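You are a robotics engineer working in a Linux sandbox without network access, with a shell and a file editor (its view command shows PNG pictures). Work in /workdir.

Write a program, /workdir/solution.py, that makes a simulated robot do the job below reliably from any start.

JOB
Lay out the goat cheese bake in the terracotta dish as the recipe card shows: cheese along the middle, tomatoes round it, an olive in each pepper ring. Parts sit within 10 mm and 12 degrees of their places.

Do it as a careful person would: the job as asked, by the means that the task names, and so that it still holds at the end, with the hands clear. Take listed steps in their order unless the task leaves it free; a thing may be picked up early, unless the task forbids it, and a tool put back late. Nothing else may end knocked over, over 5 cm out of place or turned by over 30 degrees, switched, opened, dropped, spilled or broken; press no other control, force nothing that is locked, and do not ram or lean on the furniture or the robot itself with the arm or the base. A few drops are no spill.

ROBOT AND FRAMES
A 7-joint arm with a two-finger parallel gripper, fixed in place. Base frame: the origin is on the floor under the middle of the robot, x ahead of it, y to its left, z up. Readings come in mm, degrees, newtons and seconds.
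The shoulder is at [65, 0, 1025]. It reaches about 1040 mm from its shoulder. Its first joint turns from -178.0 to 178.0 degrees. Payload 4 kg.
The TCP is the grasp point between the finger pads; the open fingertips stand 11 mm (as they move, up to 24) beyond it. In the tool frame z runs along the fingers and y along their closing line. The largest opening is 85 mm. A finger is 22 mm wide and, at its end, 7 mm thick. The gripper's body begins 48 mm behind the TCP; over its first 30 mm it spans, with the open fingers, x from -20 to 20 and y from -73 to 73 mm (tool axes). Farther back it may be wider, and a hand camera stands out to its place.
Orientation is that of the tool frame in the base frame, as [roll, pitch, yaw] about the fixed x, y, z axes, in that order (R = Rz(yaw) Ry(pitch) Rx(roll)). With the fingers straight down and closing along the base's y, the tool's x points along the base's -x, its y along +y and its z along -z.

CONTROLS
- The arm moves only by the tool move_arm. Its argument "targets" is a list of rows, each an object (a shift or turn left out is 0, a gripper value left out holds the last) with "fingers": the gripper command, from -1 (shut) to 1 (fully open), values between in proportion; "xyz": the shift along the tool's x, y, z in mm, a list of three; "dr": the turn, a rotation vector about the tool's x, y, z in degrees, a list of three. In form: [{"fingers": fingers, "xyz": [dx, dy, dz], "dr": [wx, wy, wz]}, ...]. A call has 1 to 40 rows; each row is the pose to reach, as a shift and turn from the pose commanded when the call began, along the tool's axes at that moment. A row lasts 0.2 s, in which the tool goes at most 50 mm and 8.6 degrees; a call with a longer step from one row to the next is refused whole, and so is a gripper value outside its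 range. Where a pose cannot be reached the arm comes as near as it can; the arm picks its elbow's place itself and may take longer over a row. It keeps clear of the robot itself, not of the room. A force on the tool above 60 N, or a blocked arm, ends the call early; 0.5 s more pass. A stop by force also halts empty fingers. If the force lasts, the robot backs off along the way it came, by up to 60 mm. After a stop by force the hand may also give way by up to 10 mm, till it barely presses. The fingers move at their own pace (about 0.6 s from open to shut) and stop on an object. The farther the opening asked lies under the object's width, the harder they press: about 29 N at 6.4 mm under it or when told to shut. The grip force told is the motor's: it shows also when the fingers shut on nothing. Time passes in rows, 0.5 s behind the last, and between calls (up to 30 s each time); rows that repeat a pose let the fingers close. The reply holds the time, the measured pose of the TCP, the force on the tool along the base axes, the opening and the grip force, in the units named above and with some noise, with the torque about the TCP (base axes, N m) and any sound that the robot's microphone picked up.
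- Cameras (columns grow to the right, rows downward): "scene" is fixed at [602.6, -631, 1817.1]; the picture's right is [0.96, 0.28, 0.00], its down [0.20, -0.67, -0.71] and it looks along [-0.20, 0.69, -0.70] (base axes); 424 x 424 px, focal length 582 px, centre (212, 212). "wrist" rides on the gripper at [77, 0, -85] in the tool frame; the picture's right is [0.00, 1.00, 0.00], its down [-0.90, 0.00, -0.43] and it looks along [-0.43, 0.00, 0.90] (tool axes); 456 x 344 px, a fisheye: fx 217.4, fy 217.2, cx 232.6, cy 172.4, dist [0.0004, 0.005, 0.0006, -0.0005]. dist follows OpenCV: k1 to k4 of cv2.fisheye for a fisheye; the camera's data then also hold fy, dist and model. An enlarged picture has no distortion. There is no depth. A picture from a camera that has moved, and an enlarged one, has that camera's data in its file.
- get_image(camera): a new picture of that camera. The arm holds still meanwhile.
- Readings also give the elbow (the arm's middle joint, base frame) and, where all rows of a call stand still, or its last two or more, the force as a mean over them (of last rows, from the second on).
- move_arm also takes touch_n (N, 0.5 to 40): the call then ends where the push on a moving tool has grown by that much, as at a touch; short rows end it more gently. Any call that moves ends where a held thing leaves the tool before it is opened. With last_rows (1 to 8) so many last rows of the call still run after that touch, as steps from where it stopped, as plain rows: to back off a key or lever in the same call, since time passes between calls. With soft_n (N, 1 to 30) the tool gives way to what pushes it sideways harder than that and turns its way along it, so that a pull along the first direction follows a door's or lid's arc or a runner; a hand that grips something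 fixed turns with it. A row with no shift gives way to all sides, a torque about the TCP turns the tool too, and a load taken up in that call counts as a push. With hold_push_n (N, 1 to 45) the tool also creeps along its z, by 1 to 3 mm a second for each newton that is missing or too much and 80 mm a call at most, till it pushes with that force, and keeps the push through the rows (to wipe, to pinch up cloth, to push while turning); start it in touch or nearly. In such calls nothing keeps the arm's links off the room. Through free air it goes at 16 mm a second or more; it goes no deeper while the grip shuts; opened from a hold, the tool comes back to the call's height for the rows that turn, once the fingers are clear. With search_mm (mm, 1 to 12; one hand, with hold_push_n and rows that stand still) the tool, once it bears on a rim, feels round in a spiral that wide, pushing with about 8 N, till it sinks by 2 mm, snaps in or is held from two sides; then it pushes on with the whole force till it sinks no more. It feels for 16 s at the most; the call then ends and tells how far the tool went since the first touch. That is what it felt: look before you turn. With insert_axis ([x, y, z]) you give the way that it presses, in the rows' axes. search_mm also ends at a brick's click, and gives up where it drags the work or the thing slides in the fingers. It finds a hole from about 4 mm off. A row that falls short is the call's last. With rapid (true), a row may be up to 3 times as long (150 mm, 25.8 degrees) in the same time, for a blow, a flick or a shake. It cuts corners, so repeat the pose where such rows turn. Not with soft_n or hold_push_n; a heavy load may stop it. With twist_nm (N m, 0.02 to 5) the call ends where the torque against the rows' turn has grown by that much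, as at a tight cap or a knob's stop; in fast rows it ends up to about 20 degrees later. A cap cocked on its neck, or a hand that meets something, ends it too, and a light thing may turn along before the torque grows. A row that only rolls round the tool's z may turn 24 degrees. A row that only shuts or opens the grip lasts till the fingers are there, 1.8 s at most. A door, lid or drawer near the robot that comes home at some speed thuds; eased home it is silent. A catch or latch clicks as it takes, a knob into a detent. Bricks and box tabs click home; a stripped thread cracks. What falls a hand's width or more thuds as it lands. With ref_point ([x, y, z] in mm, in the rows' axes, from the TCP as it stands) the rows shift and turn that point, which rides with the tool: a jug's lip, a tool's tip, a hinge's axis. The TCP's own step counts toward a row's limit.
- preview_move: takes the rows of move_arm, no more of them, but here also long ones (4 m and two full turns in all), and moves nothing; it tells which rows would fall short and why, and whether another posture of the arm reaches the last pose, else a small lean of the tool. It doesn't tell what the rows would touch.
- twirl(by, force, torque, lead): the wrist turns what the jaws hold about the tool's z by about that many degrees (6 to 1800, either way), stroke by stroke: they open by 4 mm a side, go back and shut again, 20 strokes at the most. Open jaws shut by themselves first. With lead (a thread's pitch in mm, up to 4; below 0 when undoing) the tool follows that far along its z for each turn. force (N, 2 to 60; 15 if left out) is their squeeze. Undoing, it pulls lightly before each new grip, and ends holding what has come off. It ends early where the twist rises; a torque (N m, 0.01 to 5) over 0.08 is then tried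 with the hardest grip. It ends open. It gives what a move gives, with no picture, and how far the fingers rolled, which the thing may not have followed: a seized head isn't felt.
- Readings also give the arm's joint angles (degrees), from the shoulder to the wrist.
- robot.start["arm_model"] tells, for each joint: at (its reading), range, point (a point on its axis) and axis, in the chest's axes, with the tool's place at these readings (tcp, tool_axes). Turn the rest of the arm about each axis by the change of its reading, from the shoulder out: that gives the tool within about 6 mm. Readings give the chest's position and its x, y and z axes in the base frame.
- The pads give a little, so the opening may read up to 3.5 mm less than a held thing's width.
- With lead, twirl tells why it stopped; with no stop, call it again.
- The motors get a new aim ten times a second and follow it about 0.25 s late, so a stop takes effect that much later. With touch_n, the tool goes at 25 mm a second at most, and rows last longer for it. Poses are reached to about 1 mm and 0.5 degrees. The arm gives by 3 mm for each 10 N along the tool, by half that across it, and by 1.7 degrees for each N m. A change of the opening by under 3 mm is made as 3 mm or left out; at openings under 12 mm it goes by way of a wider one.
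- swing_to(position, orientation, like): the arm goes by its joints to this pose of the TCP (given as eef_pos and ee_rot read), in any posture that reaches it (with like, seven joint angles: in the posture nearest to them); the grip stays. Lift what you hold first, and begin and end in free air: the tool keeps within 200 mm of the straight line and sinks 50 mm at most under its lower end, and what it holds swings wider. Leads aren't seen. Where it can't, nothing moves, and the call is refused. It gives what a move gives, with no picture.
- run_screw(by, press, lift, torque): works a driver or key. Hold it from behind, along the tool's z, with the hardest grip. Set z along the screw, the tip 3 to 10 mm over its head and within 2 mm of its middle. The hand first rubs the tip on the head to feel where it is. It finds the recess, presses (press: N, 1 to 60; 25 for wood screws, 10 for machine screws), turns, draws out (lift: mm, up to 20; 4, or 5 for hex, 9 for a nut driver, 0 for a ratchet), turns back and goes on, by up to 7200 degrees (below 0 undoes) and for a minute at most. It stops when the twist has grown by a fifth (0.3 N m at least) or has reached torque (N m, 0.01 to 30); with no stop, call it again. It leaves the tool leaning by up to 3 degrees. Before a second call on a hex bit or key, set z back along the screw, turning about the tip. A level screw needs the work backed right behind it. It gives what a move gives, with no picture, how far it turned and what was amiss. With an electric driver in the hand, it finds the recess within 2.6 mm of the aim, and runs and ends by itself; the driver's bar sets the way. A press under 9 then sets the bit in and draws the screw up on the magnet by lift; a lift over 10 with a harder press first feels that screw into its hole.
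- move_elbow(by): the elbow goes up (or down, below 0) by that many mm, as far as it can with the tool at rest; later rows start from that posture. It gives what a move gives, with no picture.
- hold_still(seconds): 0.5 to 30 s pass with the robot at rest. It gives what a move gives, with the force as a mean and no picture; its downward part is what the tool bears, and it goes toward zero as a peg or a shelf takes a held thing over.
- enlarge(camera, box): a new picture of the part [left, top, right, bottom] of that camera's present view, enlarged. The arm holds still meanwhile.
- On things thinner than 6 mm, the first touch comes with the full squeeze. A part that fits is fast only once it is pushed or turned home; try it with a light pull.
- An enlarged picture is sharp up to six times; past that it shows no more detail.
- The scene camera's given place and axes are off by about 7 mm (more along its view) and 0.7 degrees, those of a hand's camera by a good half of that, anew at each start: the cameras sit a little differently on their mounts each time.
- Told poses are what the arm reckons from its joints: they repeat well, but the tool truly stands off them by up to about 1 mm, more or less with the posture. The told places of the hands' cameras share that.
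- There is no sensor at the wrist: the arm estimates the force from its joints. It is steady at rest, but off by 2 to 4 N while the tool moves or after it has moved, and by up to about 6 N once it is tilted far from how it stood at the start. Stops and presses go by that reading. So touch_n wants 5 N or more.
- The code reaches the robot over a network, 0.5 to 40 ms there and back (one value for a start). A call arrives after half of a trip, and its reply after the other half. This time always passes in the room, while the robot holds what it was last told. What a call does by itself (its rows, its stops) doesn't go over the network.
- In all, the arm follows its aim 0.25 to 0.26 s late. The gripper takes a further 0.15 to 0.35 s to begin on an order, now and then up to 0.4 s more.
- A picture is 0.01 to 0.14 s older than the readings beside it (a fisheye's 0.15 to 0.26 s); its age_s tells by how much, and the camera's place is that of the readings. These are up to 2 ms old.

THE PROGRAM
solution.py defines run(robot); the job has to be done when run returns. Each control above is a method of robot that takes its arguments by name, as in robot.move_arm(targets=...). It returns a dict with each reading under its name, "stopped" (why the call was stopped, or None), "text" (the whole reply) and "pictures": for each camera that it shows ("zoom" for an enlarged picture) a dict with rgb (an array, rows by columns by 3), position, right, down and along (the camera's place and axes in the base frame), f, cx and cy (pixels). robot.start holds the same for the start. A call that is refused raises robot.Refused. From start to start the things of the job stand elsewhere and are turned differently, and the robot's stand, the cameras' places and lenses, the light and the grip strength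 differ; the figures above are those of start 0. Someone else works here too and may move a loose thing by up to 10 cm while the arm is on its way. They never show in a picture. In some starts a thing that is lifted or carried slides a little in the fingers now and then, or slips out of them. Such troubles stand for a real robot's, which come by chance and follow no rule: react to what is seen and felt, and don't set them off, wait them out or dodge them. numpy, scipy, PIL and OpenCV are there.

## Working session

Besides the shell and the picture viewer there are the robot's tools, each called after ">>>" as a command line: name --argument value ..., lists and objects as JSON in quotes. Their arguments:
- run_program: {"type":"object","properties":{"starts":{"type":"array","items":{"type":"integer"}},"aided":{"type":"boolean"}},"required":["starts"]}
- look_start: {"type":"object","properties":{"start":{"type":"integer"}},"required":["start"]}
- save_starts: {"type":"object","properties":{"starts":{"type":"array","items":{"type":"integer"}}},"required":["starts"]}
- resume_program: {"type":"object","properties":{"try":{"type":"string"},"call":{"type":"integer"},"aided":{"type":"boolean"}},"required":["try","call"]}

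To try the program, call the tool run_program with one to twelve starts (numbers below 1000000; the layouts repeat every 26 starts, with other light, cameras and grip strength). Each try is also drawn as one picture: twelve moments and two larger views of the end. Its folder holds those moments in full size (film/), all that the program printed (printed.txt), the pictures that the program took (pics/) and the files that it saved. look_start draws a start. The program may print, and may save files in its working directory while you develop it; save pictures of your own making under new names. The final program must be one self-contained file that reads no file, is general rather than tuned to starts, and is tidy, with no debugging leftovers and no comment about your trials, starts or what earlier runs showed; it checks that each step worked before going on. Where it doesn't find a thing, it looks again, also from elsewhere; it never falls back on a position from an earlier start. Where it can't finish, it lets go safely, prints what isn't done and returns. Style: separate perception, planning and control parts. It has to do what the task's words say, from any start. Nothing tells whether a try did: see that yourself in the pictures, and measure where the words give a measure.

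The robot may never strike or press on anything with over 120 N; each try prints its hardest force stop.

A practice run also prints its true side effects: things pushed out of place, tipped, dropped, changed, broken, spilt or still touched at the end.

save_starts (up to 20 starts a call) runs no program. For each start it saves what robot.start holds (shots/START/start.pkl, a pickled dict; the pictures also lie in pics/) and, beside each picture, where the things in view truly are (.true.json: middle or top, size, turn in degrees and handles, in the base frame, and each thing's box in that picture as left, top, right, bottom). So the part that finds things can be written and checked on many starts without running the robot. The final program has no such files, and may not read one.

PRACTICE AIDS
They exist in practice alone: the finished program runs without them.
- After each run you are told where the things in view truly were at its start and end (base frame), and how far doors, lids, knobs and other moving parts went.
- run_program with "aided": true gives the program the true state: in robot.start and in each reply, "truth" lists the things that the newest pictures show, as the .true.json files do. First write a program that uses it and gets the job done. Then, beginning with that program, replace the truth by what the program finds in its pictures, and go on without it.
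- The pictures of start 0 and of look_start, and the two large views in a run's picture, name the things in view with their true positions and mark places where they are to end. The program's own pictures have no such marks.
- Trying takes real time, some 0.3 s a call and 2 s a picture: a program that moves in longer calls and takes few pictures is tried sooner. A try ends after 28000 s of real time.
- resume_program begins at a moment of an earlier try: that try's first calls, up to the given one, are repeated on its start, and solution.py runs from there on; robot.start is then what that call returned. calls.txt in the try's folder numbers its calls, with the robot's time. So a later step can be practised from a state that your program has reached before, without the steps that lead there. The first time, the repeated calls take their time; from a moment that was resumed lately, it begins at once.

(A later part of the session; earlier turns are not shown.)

```bash
cd /workdir; cat src/a_head.py src/b_perception.py
```

```text
"""Lay out the goat cheese bake in the terracotta dish, as the recipe card shows.

Units are mm, degrees and newtons; positions are in the base frame unless noted.
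The file has five parts: facts and geometry, perception, planning, control, the job.
"""
from contextlib import suppress
from dataclasses import dataclass, replace
from functools import cache, cached_property
from itertools import pairwise, product
from operator import itemgetter

import cv2
import numpy as np
from scipy import ndimage
from scipy.interpolate import CubicSpline
from scipy.spatial.transform import Rotation

# ======================================================================================
# Facts and geometry
# ======================================================================================

CHEESE, TOMATO, RING, OLIVE = "cheese round", "tomato", "pepper ring", "olive"
SIZE = {CHEESE: (48.0, 48.0, 20.0), TOMATO: (63.0, 38.5, 33.0),
        RING: (41.0, 41.0, 10.0), OLIVE: (23.0, 17.6, 17.2)}
ROUND = (CHEESE, RING)
SYMMETRY = {CHEESE: 15, RING: 15, TOMATO: 360, OLIVE: 180}  # turns that leave a part as it was

TABLE_Z = 740.0
TRAY_Z = TABLE_Z + 4
BOARD_Z = TABLE_Z + 12
SAUCE_Z = TABLE_Z + 11.3
CHEESE_TOP_Z = SAUCE_Z + SIZE[CHEESE][2]
RIM_Z = TABLE_Z + 43
DISH_RADII = np.array([169.8, 110.7])
BOARD_SIZE = np.array([270.0, 240.0])
CARD_WIDTH, CARD_LENGTH, CARD_SLOPE = 432.0, 305.0, np.radians(60)

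SHOULDER = np.array([65.0, 0.0, 1025.0])
UP = np.array([0.0, 0.0, 1.0])


def wrap(angle, period=360.0):
    return (angle + period / 2) % period - period / 2


def heading(angle):
    return np.array([np.cos(np.radians(angle)), np.sin(np.radians(angle)), 0.0])


def bearing(vector):
    return np.degrees(np.arctan2(vector[1], vector[0]))


def unit(vectors):
    return vectors / (np.linalg.norm(vectors, axis=-1, keepdims=True) + 1e-12)


def turn(rotation_vector):
    return Rotation.from_rotvec(rotation_vector, degrees=True).as_matrix()


def turn_vector(matrix):
    return Rotation.from_matrix(matrix).as_rotvec(degrees=True)


def tilt_to(direction):
    """The shortest turn that takes the vertical to this direction, as a rotation vector."""
    axis = np.cross(UP, direction)
    return unit(axis) * np.degrees(np.arctan2(np.linalg.norm(axis), direction[2]))


def spacing(a, b):
    """Distance between two points as seen from above."""
    return float(np.hypot(a[0] - b[0], a[1] - b[1]))


def grid(*axes):
    return np.stack(np.meshgrid(*axes, indexing="ij"), -1).reshape(-1, len(axes))


@dataclass(frozen=True, eq=False)
class Frame:
    """A position with three axes (the columns of `axes`)."""
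    origin: np.ndarray
    axes: np.ndarray

    @staticmethod
    def level(x, y, z, yaw):
        return Frame(np.array([x, y, z], float), turn(UP * yaw))

    @property
    def yaw(self):
        return bearing(self.axes[:, 0])

    @property
    def tilt(self):
        return np.degrees(np.arccos(min(1.0, abs(self.axes[2, 2]))))

    def outer(self, points):
        return np.asarray(points, float) @ self.axes.T + self.origin

    def inner(self, points):
        return (np.asarray(points, float) - self.origin) @ self.axes

    def shifted(self, shift):
        return Frame(self.origin + shift, self.axes)

    def inverse(self):
        return Frame(-self.origin @ self.axes, self.axes.T)

    def __matmul__(self, other):
        return Frame(self.outer(other.origin), self.axes @ other.axes)


@dataclass(frozen=True, eq=False)
class Part:
    """A piece of food. Its frame lies in its middle, x towards a tomato's wide end."""
    kind: str
    frame: Frame
    score: float = 0.0

    @property
    def centre(self):
        return self.frame.origin

    @property
    def foot(self):
        """The height of its lowest point."""
        half, rise = np.array(SIZE[self.kind]) / 2, self.frame.axes[2]
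        if self.kind in ROUND:
            return self.centre[2] - half[0] * np.hypot(*rise[:2]) - half[2] * abs(rise[2])
        return self.centre[2] - np.linalg.norm(half * rise)

    @property
    def on_edge(self):
        return self.kind in ROUND and self.frame.tilt > 50

    @property
    def underside(self):
        return np.r_[self.centre[:2], self.foot]


def fingertip(opening):
    """How far the fingertips stand beyond the TCP."""
    return np.sqrt(57.1 ** 2 - (opening / 2 - 4.9) ** 2) - 32.5


def finger_thickness(behind_tip):
    return np.interp(behind_tip, [5, 7, 9, 14, 20, 35, 50], [7, 10.5, 12, 13.3, 14, 20, 32])


def card_distance(card, points):
    """Distance to the recipe card and its stand. The card's frame lies in the middle of
    its foot, x pointing to its back."""
    back, across, up = np.moveaxis(card.inner(points), -1, 0)
    return np.maximum.reduce([np.abs(across) - CARD_WIDTH / 2,
                              up * np.cos(CARD_SLOPE) - back * np.sin(CARD_SLOPE),
                              up - CARD_LENGTH * np.sin(CARD_SLOPE)])


def board_distance(board, points):
    """Distance from the cutting board's outline as seen from above, below 0 inside."""
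    beyond = np.abs(board.inner(points)[..., :2]) - BOARD_SIZE / 2
    return np.linalg.norm(np.maximum(beyond, 0), axis=-1) + np.minimum(beyond.max(-1), 0)


def rim_distance(dish, points):
    """Distance from the dish's outline as seen from above, below 0 inside."""
    scaled = dish.inner(points)[..., :2] / DISH_RADII + 1e-9
    size = np.linalg.norm(scaled, axis=-1)
    return (size - 1) * size / np.linalg.norm(scaled / DISH_RADII, axis=-1)


# ======================================================================================
# Perception: pictures
# ======================================================================================

@dataclass(frozen=True, eq=False)
class View:
    """A picture with the camera's frame and, for the wrist camera, the hand in front of it.

    Its tones are logarithmic, so that shade and exposure hardly change the first two:
    redness (R over G), yellowness (G over B) and lightness (G).
    """
    picture: dict
    tones: np.ndarray
    eye: Frame
    tool: Frame = None
    opening: float = 0.0

    @staticmethod
    def of(picture, tool=None, opening=0.0):
        red, green, blue = cv2.split(np.log(picture["rgb"].astype(np.float32) + 8))
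        axes = np.column_stack([picture["right"], picture["down"], picture["along"]])
        return View(picture, cv2.merge([red - green, green - blue, green]),
                    Frame(np.array(picture["position"], float), axes), tool, opening)

    def remounted(self, mount):
        return replace(self, eye=self.eye @ mount)

    def project(self, points):
        lens, local = self.picture, self.eye.inner(points)
        aside = np.linalg.norm(local[..., :2], axis=-1, keepdims=True) + 1e-9
        angle = np.arctan2(aside, local[..., 2:])
        if lens.get("model") == "fisheye":
            radius = angle * np.polyval([*lens["dist"][::-1], 1], angle ** 2)
        else:
            radius = np.tan(np.minimum(angle, 1.5))
        focal = [lens["f"], lens.get("fy", lens["f"])]
        return local[..., :2] / aside * radius * focal + [lens["cx"], lens["cy"]]

    def pixels_per_mm(self, point):
        return self.picture["f"] / np.linalg.norm(point - self.eye.origin)

    def shows(self, points):
        """Whether these points are in the picture and not behind the hand."""
        pixels = self.project(points)
        shown = np.all((pixels > 3) & (pixels < np.array(self.tones.shape[1::-1]) - 4), -1)
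        if self.tool is None:
            return shown
        shown &= unit(self.eye.inner(points))[..., 2] > 0.55
        eye = self.tool.inner(self.eye.origin)
        ray = self.tool.inner(points) - eye
        for face in (12, 0, -12):
            share = (face - eye[0]) / np.minimum(ray[..., 0], -1e-6)
            aside = np.abs(eye[1] + share * ray[..., 1]) - self.opening / 2
            behind = fingertip(self.opening) - eye[2] - share * ray[..., 2]
            on_finger = (behind > -3) & (aside > -2) & (aside < finger_thickness(behind + 6) + 6)
            shown &= ~((share < 1) & (on_finger | (behind > 48)))
        return shown


def sample(image, pixels):
    """The image's values at these pixels, given as an array of any shape by 2."""
    flat = pixels.reshape(-1, 2).astype(np.float32)
    rows = np.resize(flat, (len(flat) // 1024 + 1, 1024, 2))
    values = cv2.remap(image, rows, None, cv2.INTER_LINEAR, borderMode=cv2.BORDER_REPLICATE)
    values = values.reshape(-1, *image.shape[2:])[:len(flat)]
    return values.reshape(pixels.shape[:-1] + image.shape[2:])


def ramp(values, low, high):
    return np.clip((values - low) / (high - low), 0, 1).astype(np.float32)


def slopes(image, blur):
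    """The image's gradient as complex numbers."""
    smooth = cv2.GaussianBlur(image, (0, 0), blur)
    return (cv2.Sobel(smooth, -1, 1, 0) + 1j * cv2.Sobel(smooth, -1, 0, 1)) / 8


# ======================================================================================
# Perception: finding things roughly
# ======================================================================================

LEAST_LIKENESS = {CHEESE: 0.42, TOMATO: 0.45, RING: 0.25, OLIVE: 0.4}
SURE_LIKENESS = {CHEESE: 0.6, TOMATO: 0.7, RING: 0.5, OLIVE: 0.62}


def find_card(view):
    """The frame of the recipe card, a white sloping rectangle, or None."""
    white = view.picture["rgb"].min(2).astype(np.float32)
    white = np.minimum(white / np.percentile(white, 97), 1)

    def border(poses, inset):
        across = np.linspace(-1, 1, 9) * (CARD_WIDTH / 2 - 20)
        along = np.linspace(20, CARD_LENGTH - 20, 7)
        u, v = np.r_[grid(across, [inset, CARD_LENGTH - inset]),
                     grid(np.array([-1, 1]) * (CARD_WIDTH / 2 - inset), along)].T
        flat = poses[:, :1] + 1j * poses[:, 1:2] + np.exp(1j * np.radians(poses[:, 2:])) * (
            v * np.cos(CARD_SLOPE) + 1j * u)
        height = np.broadcast_to(TABLE_Z + 3 + v * np.sin(CARD_SLOPE), flat.shape)
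        return np.stack([flat.real, flat.imag, height], -1)

    def best(poses, image, inset):
        inside, outside = (border(poses, side * inset) for side in (1, -1))
        step = sample(image, view.project(inside)) - sample(image, view.project(outside))
        scores = (np.clip(step, -0.35, 0.35) * (view.shows(inside) & view.shows(outside))).mean(1)
        return poses[scores.argmax()], scores.max()

    poses = np.array([[*(SHOULDER + radius * heading(side))[:2], side + skew]
                      for radius in range(450, 1000, 20)
                      for side in np.arange(-105, 105, np.degrees(20 / radius))
                      for skew in range(-35, 36, 5)])
    blank = cv2.GaussianBlur(cv2.morphologyEx(white, cv2.MORPH_CLOSE, np.ones((7, 7))), (0, 0), 2)
    pose, score = best(poses, blank, 18)
    for inset, step in ((10, 4), (5, 1.5)):
        nearby = grid(*[np.arange(-6, 7)] * 3) * [step, step, step / 4]
        pose, score = best(pose + nearby, white, inset)
    return Frame.level(pose[0], pose[1], TABLE_Z + 3, pose[2]) if score > 0.1 else None


def wood_tone(view, card):
    """The table's colour, taken in front of the card. Other colours are judged against it."""
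    points = card.outer(grid(np.arange(-120, -10, 5), np.arange(-450, 450, 5), [0]))
    tones = sample(view.tones, view.project(points[view.shows(points)]))
    return (np.median(tones, 0) * [1, 1, 0]).astype(np.float32)


@dataclass(frozen=True, eq=False)
class TopView:
    """A square of the table, redrawn from one picture as if seen from straight above."""
    CELL = 2.0
    points: np.ndarray
    tones: np.ndarray
    shown: np.ndarray

    @staticmethod
    def of(view, centre, reach, height, card, wood):
        steps = np.arange(-reach, reach + 1, TopView.CELL)
        x, y = np.meshgrid(centre[0] + steps, centre[1] + steps)
        points = np.stack([x, y, np.full_like(x, height)], -1)
        shown = view.shows(points)
        for share in (0, 0.15, 0.3, 0.45):
            shown &= card_distance(card, points + share * (view.eye.origin - points)) > 8
        blur = max(0.3, 0.5 * TopView.CELL * view.pixels_per_mm(centre))
        tones = sample(cv2.GaussianBlur(view.tones, (0, 0), blur), view.project(points))
        return TopView(points, tones - wood, shown)

    @staticmethod
    def band(inner, outer):
        reach = int(outer / TopView.CELL)
        y, x = np.mgrid[-reach:reach + 1, -reach:reach + 1] * TopView.CELL
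        return (np.hypot(x, y) >= inner) & (np.hypot(x, y) <= outer), x + 1j * y

    def mean(self, image, inner, outer):
        """The image's mean between two distances from each cell."""
        band, _ = self.band(inner, outer)
        return cv2.filter2D(image.astype(np.float32), -1, band / band.sum())

    def morph(self, image, operation, radius):
        return cv2.morphologyEx(image.astype(np.float32), operation,
                                self.band(0, radius)[0].astype(np.uint8))

    @cached_property
    def edges(self):
        """The direction across any edge at each cell, as a complex number squared."""
        square = (slopes(self.tones, 0.7) ** 2).sum(-1)
        return square / (np.abs(square) + 0.012 ** 2) * self.shown

    def follows(self, band, across):
        """How well the edges round each cell follow a band with these directions across it."""
        wanted = band * np.exp(2j * np.angle(across)) / band.sum()
        return (cv2.filter2D(self.edges.real, -1, wanted.real)
                + cv2.filter2D(self.edges.imag, -1, wanted.imag))

    def roundness(self, radius):
        return self.follows(*self.band(radius - 2.5, radius + 2.5))

    def squareness(self, length, width):
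        """How well the edges round each cell follow such a rectangle, turned any way."""
        scores, offset = [], self.band(0, length / 2 + 4)[1]
        for along in np.exp(1j * np.radians(range(0, 180, 15))):
            local = offset / along
            past_end, past_side = np.abs(local.real) - length / 2, np.abs(local.imag) - width / 2
            scores.append(self.follows(np.abs(np.maximum(past_end, past_side)) <= 2.5,
                                       along * np.where(past_end > past_side, 1, 1j)))
        return np.max(scores, 0)

    def likeness(self, kind):
        """How much each cell looks like the middle of such a part, up to about 1."""
        red, yellow, light = cv2.split(self.tones)
        green = ramp(yellow - red, 0.08, 0.22) * ramp(light, 3.0, 3.5) * self.shown
        no_ring = ramp(-self.mean(green, 10, 22), -0.25, -0.1)
        if kind == CHEESE:
            white = ramp(-red - yellow, 0.06, 0.18) * ramp(light, 4.2, 4.5)
            flat_or_on_edge = np.maximum(self.roundness(24), 0.8 * self.squareness(48, 20))
            return flat_or_on_edge * ramp(self.mean(white, 0, 19), 0.1, 0.5) * no_ring
        if kind == RING:
            return 1.5 * (self.mean(green, 13, 22) - self.mean(green, 27, 33)
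                          - 0.5 * self.mean(green, 0, 6))
        if kind == TOMATO:
            usual = cv2.medianBlur((255 * ramp(red, 0, 2.55)).astype(np.uint8), 55) / 100
            ripe = ramp(red - usual, 0.15, 0.5) * ramp(red - yellow, 0.15, 0.35) * self.shown
            return self.mean(ripe, 0, 17) - self.mean(ripe, 36, 42)
        dark = ramp(self.morph(light + 0.5 * yellow, cv2.MORPH_BLACKHAT, 16), 0.2, 0.7)
        streak = cv2.dilate(self.mean(dark, 0, 4), self.band(17, 20)[0].astype(np.uint8))
        return ((self.mean(dark, 0, 7) - 0.5 * self.mean(dark, 14, 19) - 0.5 * streak) * no_ring
                * ramp(-self.mean(red + yellow, 0, 6), -0.35, -0.1)
                * ramp(self.mean(light, 16, 26), 4.0, 4.5))

    def blackness(self):
        """How much each cell looks like the middle of an olive that lies in the sauce."""
        red, yellow, light = cv2.split(self.tones)
        black = (ramp(-self.morph(light + 1.7 * red, cv2.MORPH_OPEN, 4), -4.45, -4.0)
                 * ramp(-red, -0.3, -0.15) * ramp(red - yellow, 0.05, 0.2))
        sauce = self.mean(ramp(red, 0.1, 0.25), 12, 20)
        return (ramp(self.mean(black, 0, 7) - self.mean(black, 13, 18), 0.2, 0.55)
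                * ramp(self.roundness(9), 0.2, 0.5) * ramp(sauce, 0.1, 0.3))

    def patches(self, mask, radius):
        """The outlines of the mask's patches, without anything thinner than two radii."""
        solid = self.morph(ndimage.binary_fill_holes(mask), cv2.MORPH_OPEN, radius)
        contours, _ = cv2.findContours(solid.astype(np.uint8), cv2.RETR_EXTERNAL, cv2.CHAIN_APPROX_NONE)
        return [self.points[cells[:, 0, 1], cells[:, 0, 0], :2].astype(np.float32)
                for cells in contours if len(cells) > 20]


def blend(views, measure, centre, reach, height, card, wood):
    """The mean over the views of a measure of their top views; steep views count most."""
    total = weights = 0
    for view in views:
        top = TopView.of(view, centre, reach, height, card, wood)
        weight = ramp(top.mean(top.shown, 0, 16), 0.7, 1) * unit(view.eye.origin - top.points)[..., 2] ** 6
        total, weights = total + weight * measure(top), weights + weight
    return top, total / (weights + 0.04)


def find_parts(views, kind, centre, reach, card, wood, dish):
    """Likely places of such parts round a centre, the likeliest first."""
    def likeness(top):
        scores = top.likeness(kind)
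        if kind == OLIVE:
            scores = np.maximum(scores, top.blackness() * (rim_distance(dish, top.points) < -8))
        return top.morph(scores, cv2.MORPH_DILATE, 3)

    middle = TABLE_Z + 6 + SIZE[kind][2] / 2
    height = middle + (8 if kind == CHEESE else 0)
    top, scores = blend(views, likeness, centre, reach, height, card, wood)
    scores = cv2.GaussianBlur(scores, (0, 0), 1.5)
    peaks = (scores == ndimage.maximum_filter(scores, 17)) & (scores > LEAST_LIKENESS[kind])
    parts = [Part(kind, Frame.level(*point[:2], middle, 0), score)
             for point, score in zip(top.points[peaks], scores[peaks])]
    return sorted(parts, key=lambda part: -part.score)


def likeliest(parts, point):
    """Which of these finds is most likely the part that was last seen at this point."""
    def merit(part):
        distance = spacing(part.centre, point)
        return part.score + 0.25 * (distance < 25) - distance / 800

    return max(parts, key=merit)


def apart(part, other):
    """Whether two finds are far enough from each other to be two things."""
    return spacing(part.centre, other.centre) > (SIZE[part.kind][1] + SIZE[other.kind][1]) / 2 - 4


def find_dish(view, centre, card, wood):
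    """The frame of the dish, a large red oval, or None. The frame lies on the table."""
    top = TopView.of(view, centre, 450, RIM_Z, card, wood)
    for patch in top.patches(top.shown & (top.tones @ [1, -0.5, 0] > 0.16), 40):
        (x, y), (width, length), angle = cv2.fitEllipse(cv2.convexHull(patch))
        if np.abs(np.array([length, width]) / 2 - DISH_RADII).max() < 30:
            return Frame.level(x, y, TABLE_Z, angle + 90)
    return None


def find_board(views, centre, card, wood):
    """The frame of the cutting board, a rectangle paler than the table, or None."""
    top, pale = blend(views, lambda top: ramp(top.tones @ [-1, -1, 0], 0, 0.45),
                      centre, 700, BOARD_Z, card, wood)
    pale, points = pale[::2, ::2].astype(np.float32), top.points[::2, ::2]
    cells = grid(*[np.arange(-52, 53)] * 2, [0])[:, [1, 0, 2]] * 2 * TopView.CELL
    best, board = 0.25, None
    for yaw in range(0, 180, 3):
        outside = (np.abs(cells @ turn(UP * yaw))[:, :2] - BOARD_SIZE / 2).max(1).reshape(105, 105)
        border = -np.sign(outside) * (np.abs(outside) < 14)
        scores = cv2.filter2D(pale, -1, 2 * border / np.abs(border).sum())
        if scores.max() > best:
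            best, board = scores.max(), Frame.level(*points.reshape(-1, 3)[scores.argmax()], yaw)
    return board
```

```bash
cd /workdir; cat src/c_fitting.py
```

```text
# ======================================================================================
# Perception: fitting outlines
# ======================================================================================

DISH, BOARD, RINGED = "dish", "board", "olive in a ring"
ANGLES = np.linspace(0, 2 * np.pi, 48, endpoint=False)
SPOKES = np.column_stack([np.cos(ANGLES), np.sin(ANGLES), 0 * ANGLES])
LEVEL = 9.0

# What is greater inside a thing than outside, as weights of the tones; None for any change.
# In a ring an olive lies among dark shadows and mirrors the green all round its edge, so
# there it is told by its redness, which ends a little inside its outline.
INSIDE = {CHEESE: None, RING: None, TOMATO: (1, 0.3, -0.2), OLIVE: (-0.5, -0.5, -1),
          RINGED: (1, 0, 0), DISH: (1, 0, 0), BOARD: (-1, -1, 0.5)}
FAINT_EDGE = {CHEESE: 0.008, RING: 0.04, TOMATO: 0.04, OLIVE: 0.05,
              RINGED: 0.02, DISH: 0.02, BOARD: 0.03}
ANY_CHANGE = np.array([1.5, 1.5, 1.0], np.float32)


def skin(length, left, right, flatness, warp=(0, 0, 0)):
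    """Points on the skin of an oblong part. `left` and `right` give how far it reaches to
    either side, at even steps round its outline from the front end to the back. `warp` is
    how it slopes lengthwise and crosswise, and how it twists."""
    steps, round_about = grid(np.linspace(0, np.pi, 61), ANGLES).T
    left, right = (CubicSpline(np.linspace(0, np.pi, len(side) + 2), [0, *side, 0])(steps)
                   for side in (left, right))
    girth = (left + right) / 2
    x, y = length / 2 * np.cos(steps), (left - right) / 2 + girth * np.cos(round_about)
    return np.column_stack([x, y, flatness * girth * np.sin(round_about) + np.dot(warp, [x, y, x * y])])


SKINS = {TOMATO: skin(61.6, [6.4, 15.8, 18.1, 18.0, 16.7, 13.1, 7.5],
                      [8.2, 15.4, 19.3, 19.4, 17.3, 14.2, 9.9], 0.76, (-0.035, -0.05, -0.005)),
         OLIVE: skin(23, [4.5, 7.7, 8.8, 7.7, 4.5], [4.5, 7.7, 8.8, 7.7, 4.5], 0.98)}
SKINS[RINGED] = SKINS[OLIVE] * (1 - 2.4 / np.array(SIZE[OLIVE]))

# The edges of the round parts: radius, height, +1 for an outer edge or -1 for a hole, and
# between which slopes of the view onto the wall there (above 0 from outside) they show.
CIRCLES = {CHEESE: [(23.6, 8.5, 1, -9, 0), (22.4, 10, 1, 0, 9), (23.6, -8.5, 1, 0.1, 9)],
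           RING: [(19.4, 5.0, 1, -9, 9), (15.1, 5.0, -1, -9, 9),
                  (20.3, -4.5, 1, 0.2, 9), (15.1, -5.0, -1, -9, -0.25)]}

# How far an outline may differ from the above: all round, then in waves along it.
BUMP_DOUBTS = {CHEESE: [0.2] + [0.7] * 6, RING: [0.2] + [0.7] * 6,
               TOMATO: [0.12], OLIVE: [0.1], RINGED: [0.2]}


def looks(kind, centre):
    """What a part looks like where it lies, as a key to the tables above."""
    return RINGED if kind == OLIVE and centre[2] > CHEESE_TOP_Z else kind


def spread(loop, toward):
    """The points of a loop, spaced evenly as seen from this direction."""
    closed = np.r_[loop, loop[:1]]
    run = np.r_[0, np.linalg.norm(np.cross(np.diff(closed, axis=0), toward), axis=1).cumsum()]
    even = np.linspace(0, run[-1], len(loop), endpoint=False)
    return np.column_stack([np.interp(even, run, values) for values in closed.T])


def outline(kind, eye):
    """The edges of a part that show from `eye`: points and their anticlockwise tangents,
    all in the part's own frame."""
    if kind in SKINS:
        toward = unit(eye)
        side = unit(np.cross(toward, [0.6, 0.8, 0.01]))
        outward = SPOKES[:, :2] @ np.array([side, np.cross(toward, side)])
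        seen = SKINS[kind] / (np.linalg.norm(eye) - SKINS[kind] @ toward)[:, None]
        points = spread(SKINS[kind][(seen @ outward.T).argmax(0)], toward)
        return points, unit(np.roll(points, -1, 0) - np.roll(points, 1, 0))
    points, tangents, face = [], [], np.copysign(1, eye[2])
    for radius, height, sense, low, high in CIRCLES[kind]:
        slope = np.clip((SPOKES @ eye - radius) / (abs(eye[2]) + 1e-6), -8, 8)
        spokes = SPOKES[(slope > low) & (slope <= high)]
        points.append(radius * spokes + face * height * UP)
        tangents.append(face * sense * np.cross(UP, spokes))
    if abs(unit(eye)[2]) < 0.7:  # seen from the side, its wall ends in two straight edges
        radius, _, half_height = np.array(SIZE[kind]) / 2
        aside = np.degrees(np.arccos(radius / np.hypot(*eye[:2])))
        for side, height in grid([-1, 1], np.arange(2, 2 * half_height - 1, 2) - half_height):
            points.append([radius * heading(bearing(eye) + side * aside) + height * UP])
            tangents.append([side * UP])
    return np.concatenate(points), np.concatenate(tangents)


def bumped(points, bumps):
    """The points of a part's outline, moved in or out by its own size and unevenness."""
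    angle = np.arctan2(points[:, 1], points[:, 0])
    waves = [np.cos(0 * angle)] + [wave(k * angle) for k in (2, 3, 4) for wave in (np.cos, np.sin)]
    return points + unit(points * [1, 1, 0]) * (bumps @ waves[:len(bumps)])[:, None]


def outward_in(view, points, tangents):
    """The pixels of edge points, and the direction out of the thing at each."""
    pixels = view.project(points)
    along = unit(view.project(points + tangents) - pixels)
    return pixels, along[:, ::-1] * [-1, 1]


@dataclass(frozen=True, eq=False)
class Edges:
    """Where a view shows an edge near each of some expected points, and how clearly."""
    view: View
    pixels: np.ndarray
    outward: np.ndarray
    weights: np.ndarray
    shown: np.ndarray
    scale: float

    @staticmethod
    def near(view, kind, points, tangents, reach):
        pixels, outward = outward_in(view, points, tangents)
        scale = view.pixels_per_mm(points.mean(0))
        steps = int(2 * reach * scale) + 7
        offsets = np.arange(-steps, steps + 1) / 2
        line = pixels[:, None] + outward[:, None] * offsets[:, None]
        along = outward[:, None, ::-1] * [1, -1]
        profile = np.mean([sample(view.tones, line + shift * along) for shift in range(-3, 4)], 0)
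        drop = -2 * ndimage.gaussian_filter1d(profile, 2, axis=1, order=1)
        strength = (np.linalg.norm(drop * ANY_CHANGE, axis=-1) if INSIDE[kind] is None
                    else np.maximum(drop @ INSIDE[kind], 0))
        clarity = strength ** 2 / (strength ** 2 + FAINT_EDGE[kind] ** 2)
        peak = strength == ndimage.maximum_filter1d(strength, 7, axis=1)
        within = np.abs(offsets) <= reach * scale + 0.5
        merit = peak * within * clarity * strength ** 0.3 * np.exp(-(offsets / (reach * scale + 1)) ** 2)
        if kind == DISH:  # the gloss on the rim makes a second edge, a little farther in
            merit *= np.exp(offsets / scale / 3.5)
        rows, best = np.arange(len(points)), merit.argmax(1).clip(1, 2 * steps - 1)
        before, at, after = (strength[rows, best + k] for k in (-1, 0, 1))
        nudge = np.clip((after - before) / (2 * at - before - after + 1e-9) / 4, -0.25, 0.25)
        shown = view.shows(points)
        return Edges(view, pixels + outward * (offsets[best] + nudge)[:, None], outward,
                     clarity[rows, best] * (merit.max(1) > 0) * shown, shown, scale)

    def misses(self, points, view=None):
        """How far these points lie outside the edges that were found, in mm."""
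        pixels = (view or self.view).project(points)
        return ((pixels - self.pixels) * self.outward).sum(1) / self.scale


def settle(kind, views, shape, values, doubt, reaches, tolerance, aim=lambda view, values: view):
    """Change the values till the outline that they describe lies on the views' edges.

    shape(view, values) gives the outline as the view sees it now, as a function that
    returns its points and tangents for any values. `doubt` is how far each value may
    well be off. Returns the values and the share of the outline that lies on edges.
    """
    first = values = np.array(values, float)
    for reach in reaches:
        drawn = [shape(view, values) for view in views]
        found = [Edges.near(aim(view, values), kind, *draw(values), reach)
                 for view, draw in zip(views, drawn)]
        weights = np.concatenate([edges.weights for edges in found])

        def misses(trial):
            return np.concatenate([edges.misses(draw(trial)[0], aim(view, trial))
                                   for view, draw, edges in zip(views, drawn, found)])

        for _ in range(3):
            now = misses(values)
            change = np.column_stack([misses(values + step) - now for step in np.diag(doubt) / 100]) * 100
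            trust = weights / (1 + (now / max(tolerance, reach / 3)) ** 2) ** 2 / tolerance ** 2
            values = values - doubt * np.linalg.solve(
                change.T * trust @ change + np.eye(len(values)),
                change.T * trust @ now + (values - first) / doubt)
    shown = sum(edges.shown.sum() for edges in found)
    support = weights @ np.exp(-(misses(values) / (2 * tolerance)) ** 2)
    return values, support / max(shown, len(weights) / 2)


def edge_field(view, kind):
    """For each pixel the direction out of the thing, if an edge of it runs near by."""
    faint = FAINT_EDGE[kind]
    if INSIDE[kind] is None:
        square = (slopes(view.tones * ANY_CHANGE, 1.5) ** 2).sum(-1)
        edges = square / (np.abs(square) + faint ** 2)
    else:
        drop = -slopes(view.tones @ np.float32(INSIDE[kind]), 1.0)
        edges = drop * np.abs(drop) / (np.abs(drop) ** 2 + faint ** 2)
    return cv2.merge([edges.real.astype(np.float32), edges.imag.astype(np.float32)])


def likely_frames(views, kind, centre, turns, shifts, count):
    """The best few of all these turns and shifts of a part, judged by the views' edges."""
    kind, scores = looks(kind, centre), np.zeros((len(turns), len(shifts)))
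    for view in views:
        edges = cv2.GaussianBlur(edge_field(view, kind), (0, 0), view.pixels_per_mm(centre))
        moves = view.project(centre + shifts) - view.project(centre)
        for row, axes in zip(scores, turns):
            frame = Frame(centre, axes)
            points, tangents = outline(kind, frame.inner(view.eye.origin))
            pixels, outward = outward_in(view, frame.outer(points), tangents @ axes.T)
            wanted = (outward @ [1, 1j]) ** (2 if INSIDE[kind] is None else 1)
            wanted = np.column_stack([wanted.real, wanted.imag]) / len(points)
            row += sample(edges, pixels + moves[:, None]).reshape(len(shifts), -1) @ wanted.ravel()
    return [Frame(centre + shifts[scores[k].argmax()], turns[k])
            for k in np.argsort(-scores.max(1))[:count]]


def refine_part(views, kind, frame, shift_doubt, turn_doubt):
    """Fit a part that is nearly in this frame. The doubts go along the frame's axes."""
    look = looks(kind, frame.origin)

    def posed(values):
        return frame @ Frame(values[:3], turn(values[3:6]))

    def shape(view, values):
        points, tangents = outline(look, posed(values).inner(view.eye.origin))

        def draw(trial):
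            pose = posed(trial)
            return pose.outer(bumped(points, trial[6:])), tangents @ pose.axes.T
        return draw

    doubt = np.r_[shift_doubt, turn_doubt, BUMP_DOUBTS[look]]
    values, support = settle(look, views, shape, 0 * doubt, doubt, (2.5, 2.5, 2, 1.5, 1), 0.4)
    return Part(kind, posed(values), support)


def recheck_part(views, part):
    """Fit a part again that should still be as it was."""
    yaw_doubt = 0.01 if part.kind in ROUND else 5
    return refine_part(views, part.kind, part.frame, [3, 3, 0.5], [0.01, 0.01, yaw_doubt])


def rested(part, levels):
    """The part laid flat on the nearest of these levels, if it is close to lying so."""
    if part.frame.tilt > LEVEL:
        return part
    height = min(np.array(levels) + SIZE[part.kind][2] / 2, key=lambda z: abs(z - part.centre[2]))
    if abs(height - part.centre[2]) > 8:
        height = max(part.centre[2], TABLE_Z + SIZE[part.kind][2] / 2)
    return replace(part, frame=Frame.level(*part.centre[:2], height, part.frame.yaw))


def measure_part(views, guess, levels, rises):
    """Fit a part near a guess to close views from different sides.

    `levels` are the surfaces that it may lie on; a round part may lean from one to another.
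    `rises` are the heights above the guess that are tried.
    """
    kind, steps = guess.kind, np.arange(-14, 15, 2)
    shift_doubt = [5, 5, 5 if len(rises) > 1 else 0.5]

    def fits(turns, turn_doubt, rises):
        frames = likely_frames(views, kind, guess.centre, turns, grid(steps, steps, rises), 4)
        return [refine_part(views, kind, frame, shift_doubt, turn_doubt) for frame in frames]

    def merit(part):
        off_level = np.abs(np.array(levels) + SIZE[kind][2] / 2 - part.centre[2]).min()
        return part.score + 0.07 * (part.frame.tilt < LEVEL and off_level < 4.5)

    if kind not in ROUND:
        turns = [turn(UP * yaw) for yaw in range(0, SYMMETRY[kind], 15)]
        found = fits(turns, [0.01, 0.01, 10], rises)
    else:
        found = [fits([np.eye(3)], [0.01] * 3, rises[k:k + 3])[0] for k in range(0, len(rises), 3)]
        if len(levels) > 1:
            turns = [turn(tilt * heading(side)) for tilt, step in ((12, 45), (22, 30), (33, 24))
                     for side in range(0, 360, step)]
            found += fits(turns, [10, 10, 0.01], rises)
        if len(rises) > 1 and max(map(merit, found)) < 0.75:  # it may have fallen on its edge
            turns = [turn(tilt * heading(side)) for tilt, end in ((54, 360), (72, 360), (90, 180))
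                     for side in range(0, end, 15)]
            found += fits(turns, [10, 10, 0.01], rises + (SIZE[kind][0] - SIZE[kind][2]) / 2)
    return rested(max(found, key=merit), levels)


def rim_shape(values):
    """The dish's outline for the values x, y and yaw."""
    dish = Frame.level(values[0], values[1], RIM_Z + 0.5, values[2])
    spokes = np.r_[SPOKES, SPOKES @ turn(UP * 180 / len(SPOKES))]
    radii = np.r_[DISH_RADII, 0]
    return dish.outer(spokes * radii), unit(np.cross(UP, spokes) * radii) @ dish.axes.T


def measure_dish(views, dish):
    """Fit the dish's rim. Returns its frame and how well the views bear it out."""
    values, support = settle(DISH, views, lambda *_: rim_shape, [*dish.origin[:2], dish.yaw],
                             np.array([10, 10, 5.0]), (8, 4, 2), 0.5)
    return Frame.level(values[0], values[1], TABLE_Z, values[2]), support


def dish_stands(view, dish):
    """Whether the part of the rim that this view shows is where the dish should be."""
    seen, support = measure_dish([view], dish)
    rim, _ = rim_shape([*seen.origin[:2], seen.yaw])
    shown = view.shows(rim)
    return support > min(0.38, 0.76 * shown.mean()) and np.abs(rim_distance(dish, rim[shown])).mean() < 4


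def measure_mount(views, dish):
    """How the wrist camera sits off its told place, from views of the dish's rim."""
    def mount(values):
        return Frame(values[3:6], turn(values[6:]))

    values, support = settle(DISH, views, lambda *_: rim_shape, [*dish.origin[:2], dish.yaw] + [0] * 6,
                             np.array([20, 20, 5, 4, 4, 4, 0.5, 0.5, 0.5]), (12, 8, 5, 3, 2), 0.5,
                             lambda view, values: view.remounted(mount(values)))
    return mount(values), Frame.level(values[0], values[1], TABLE_Z, values[2]), support


def measure_board(views, board):
    """Fit the edges of the cutting board."""
    steps = np.linspace(-0.45, 0.45, 16)
    side = np.column_stack([0 * steps + 0.5, steps, 0 * steps])
    points = np.concatenate([side @ turn(UP * 90 * k).T for k in range(4)])
    tangents = np.repeat([heading(90 * k + 90) for k in range(4)], len(steps), 0)

    def draw(values):
        frame = Frame.level(values[0], values[1], BOARD_Z, values[2])
        return frame.outer(points * [*BOARD_SIZE, 0]), tangents @ frame.axes.T

    values, _ = settle(BOARD, views, lambda *_: draw, [*board.origin[:2], board.yaw],
                       np.array([10, 10, 3.0]), (10, 6, 3), 1.0)
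    return Frame.level(values[0], values[1], BOARD_Z, values[2])
```

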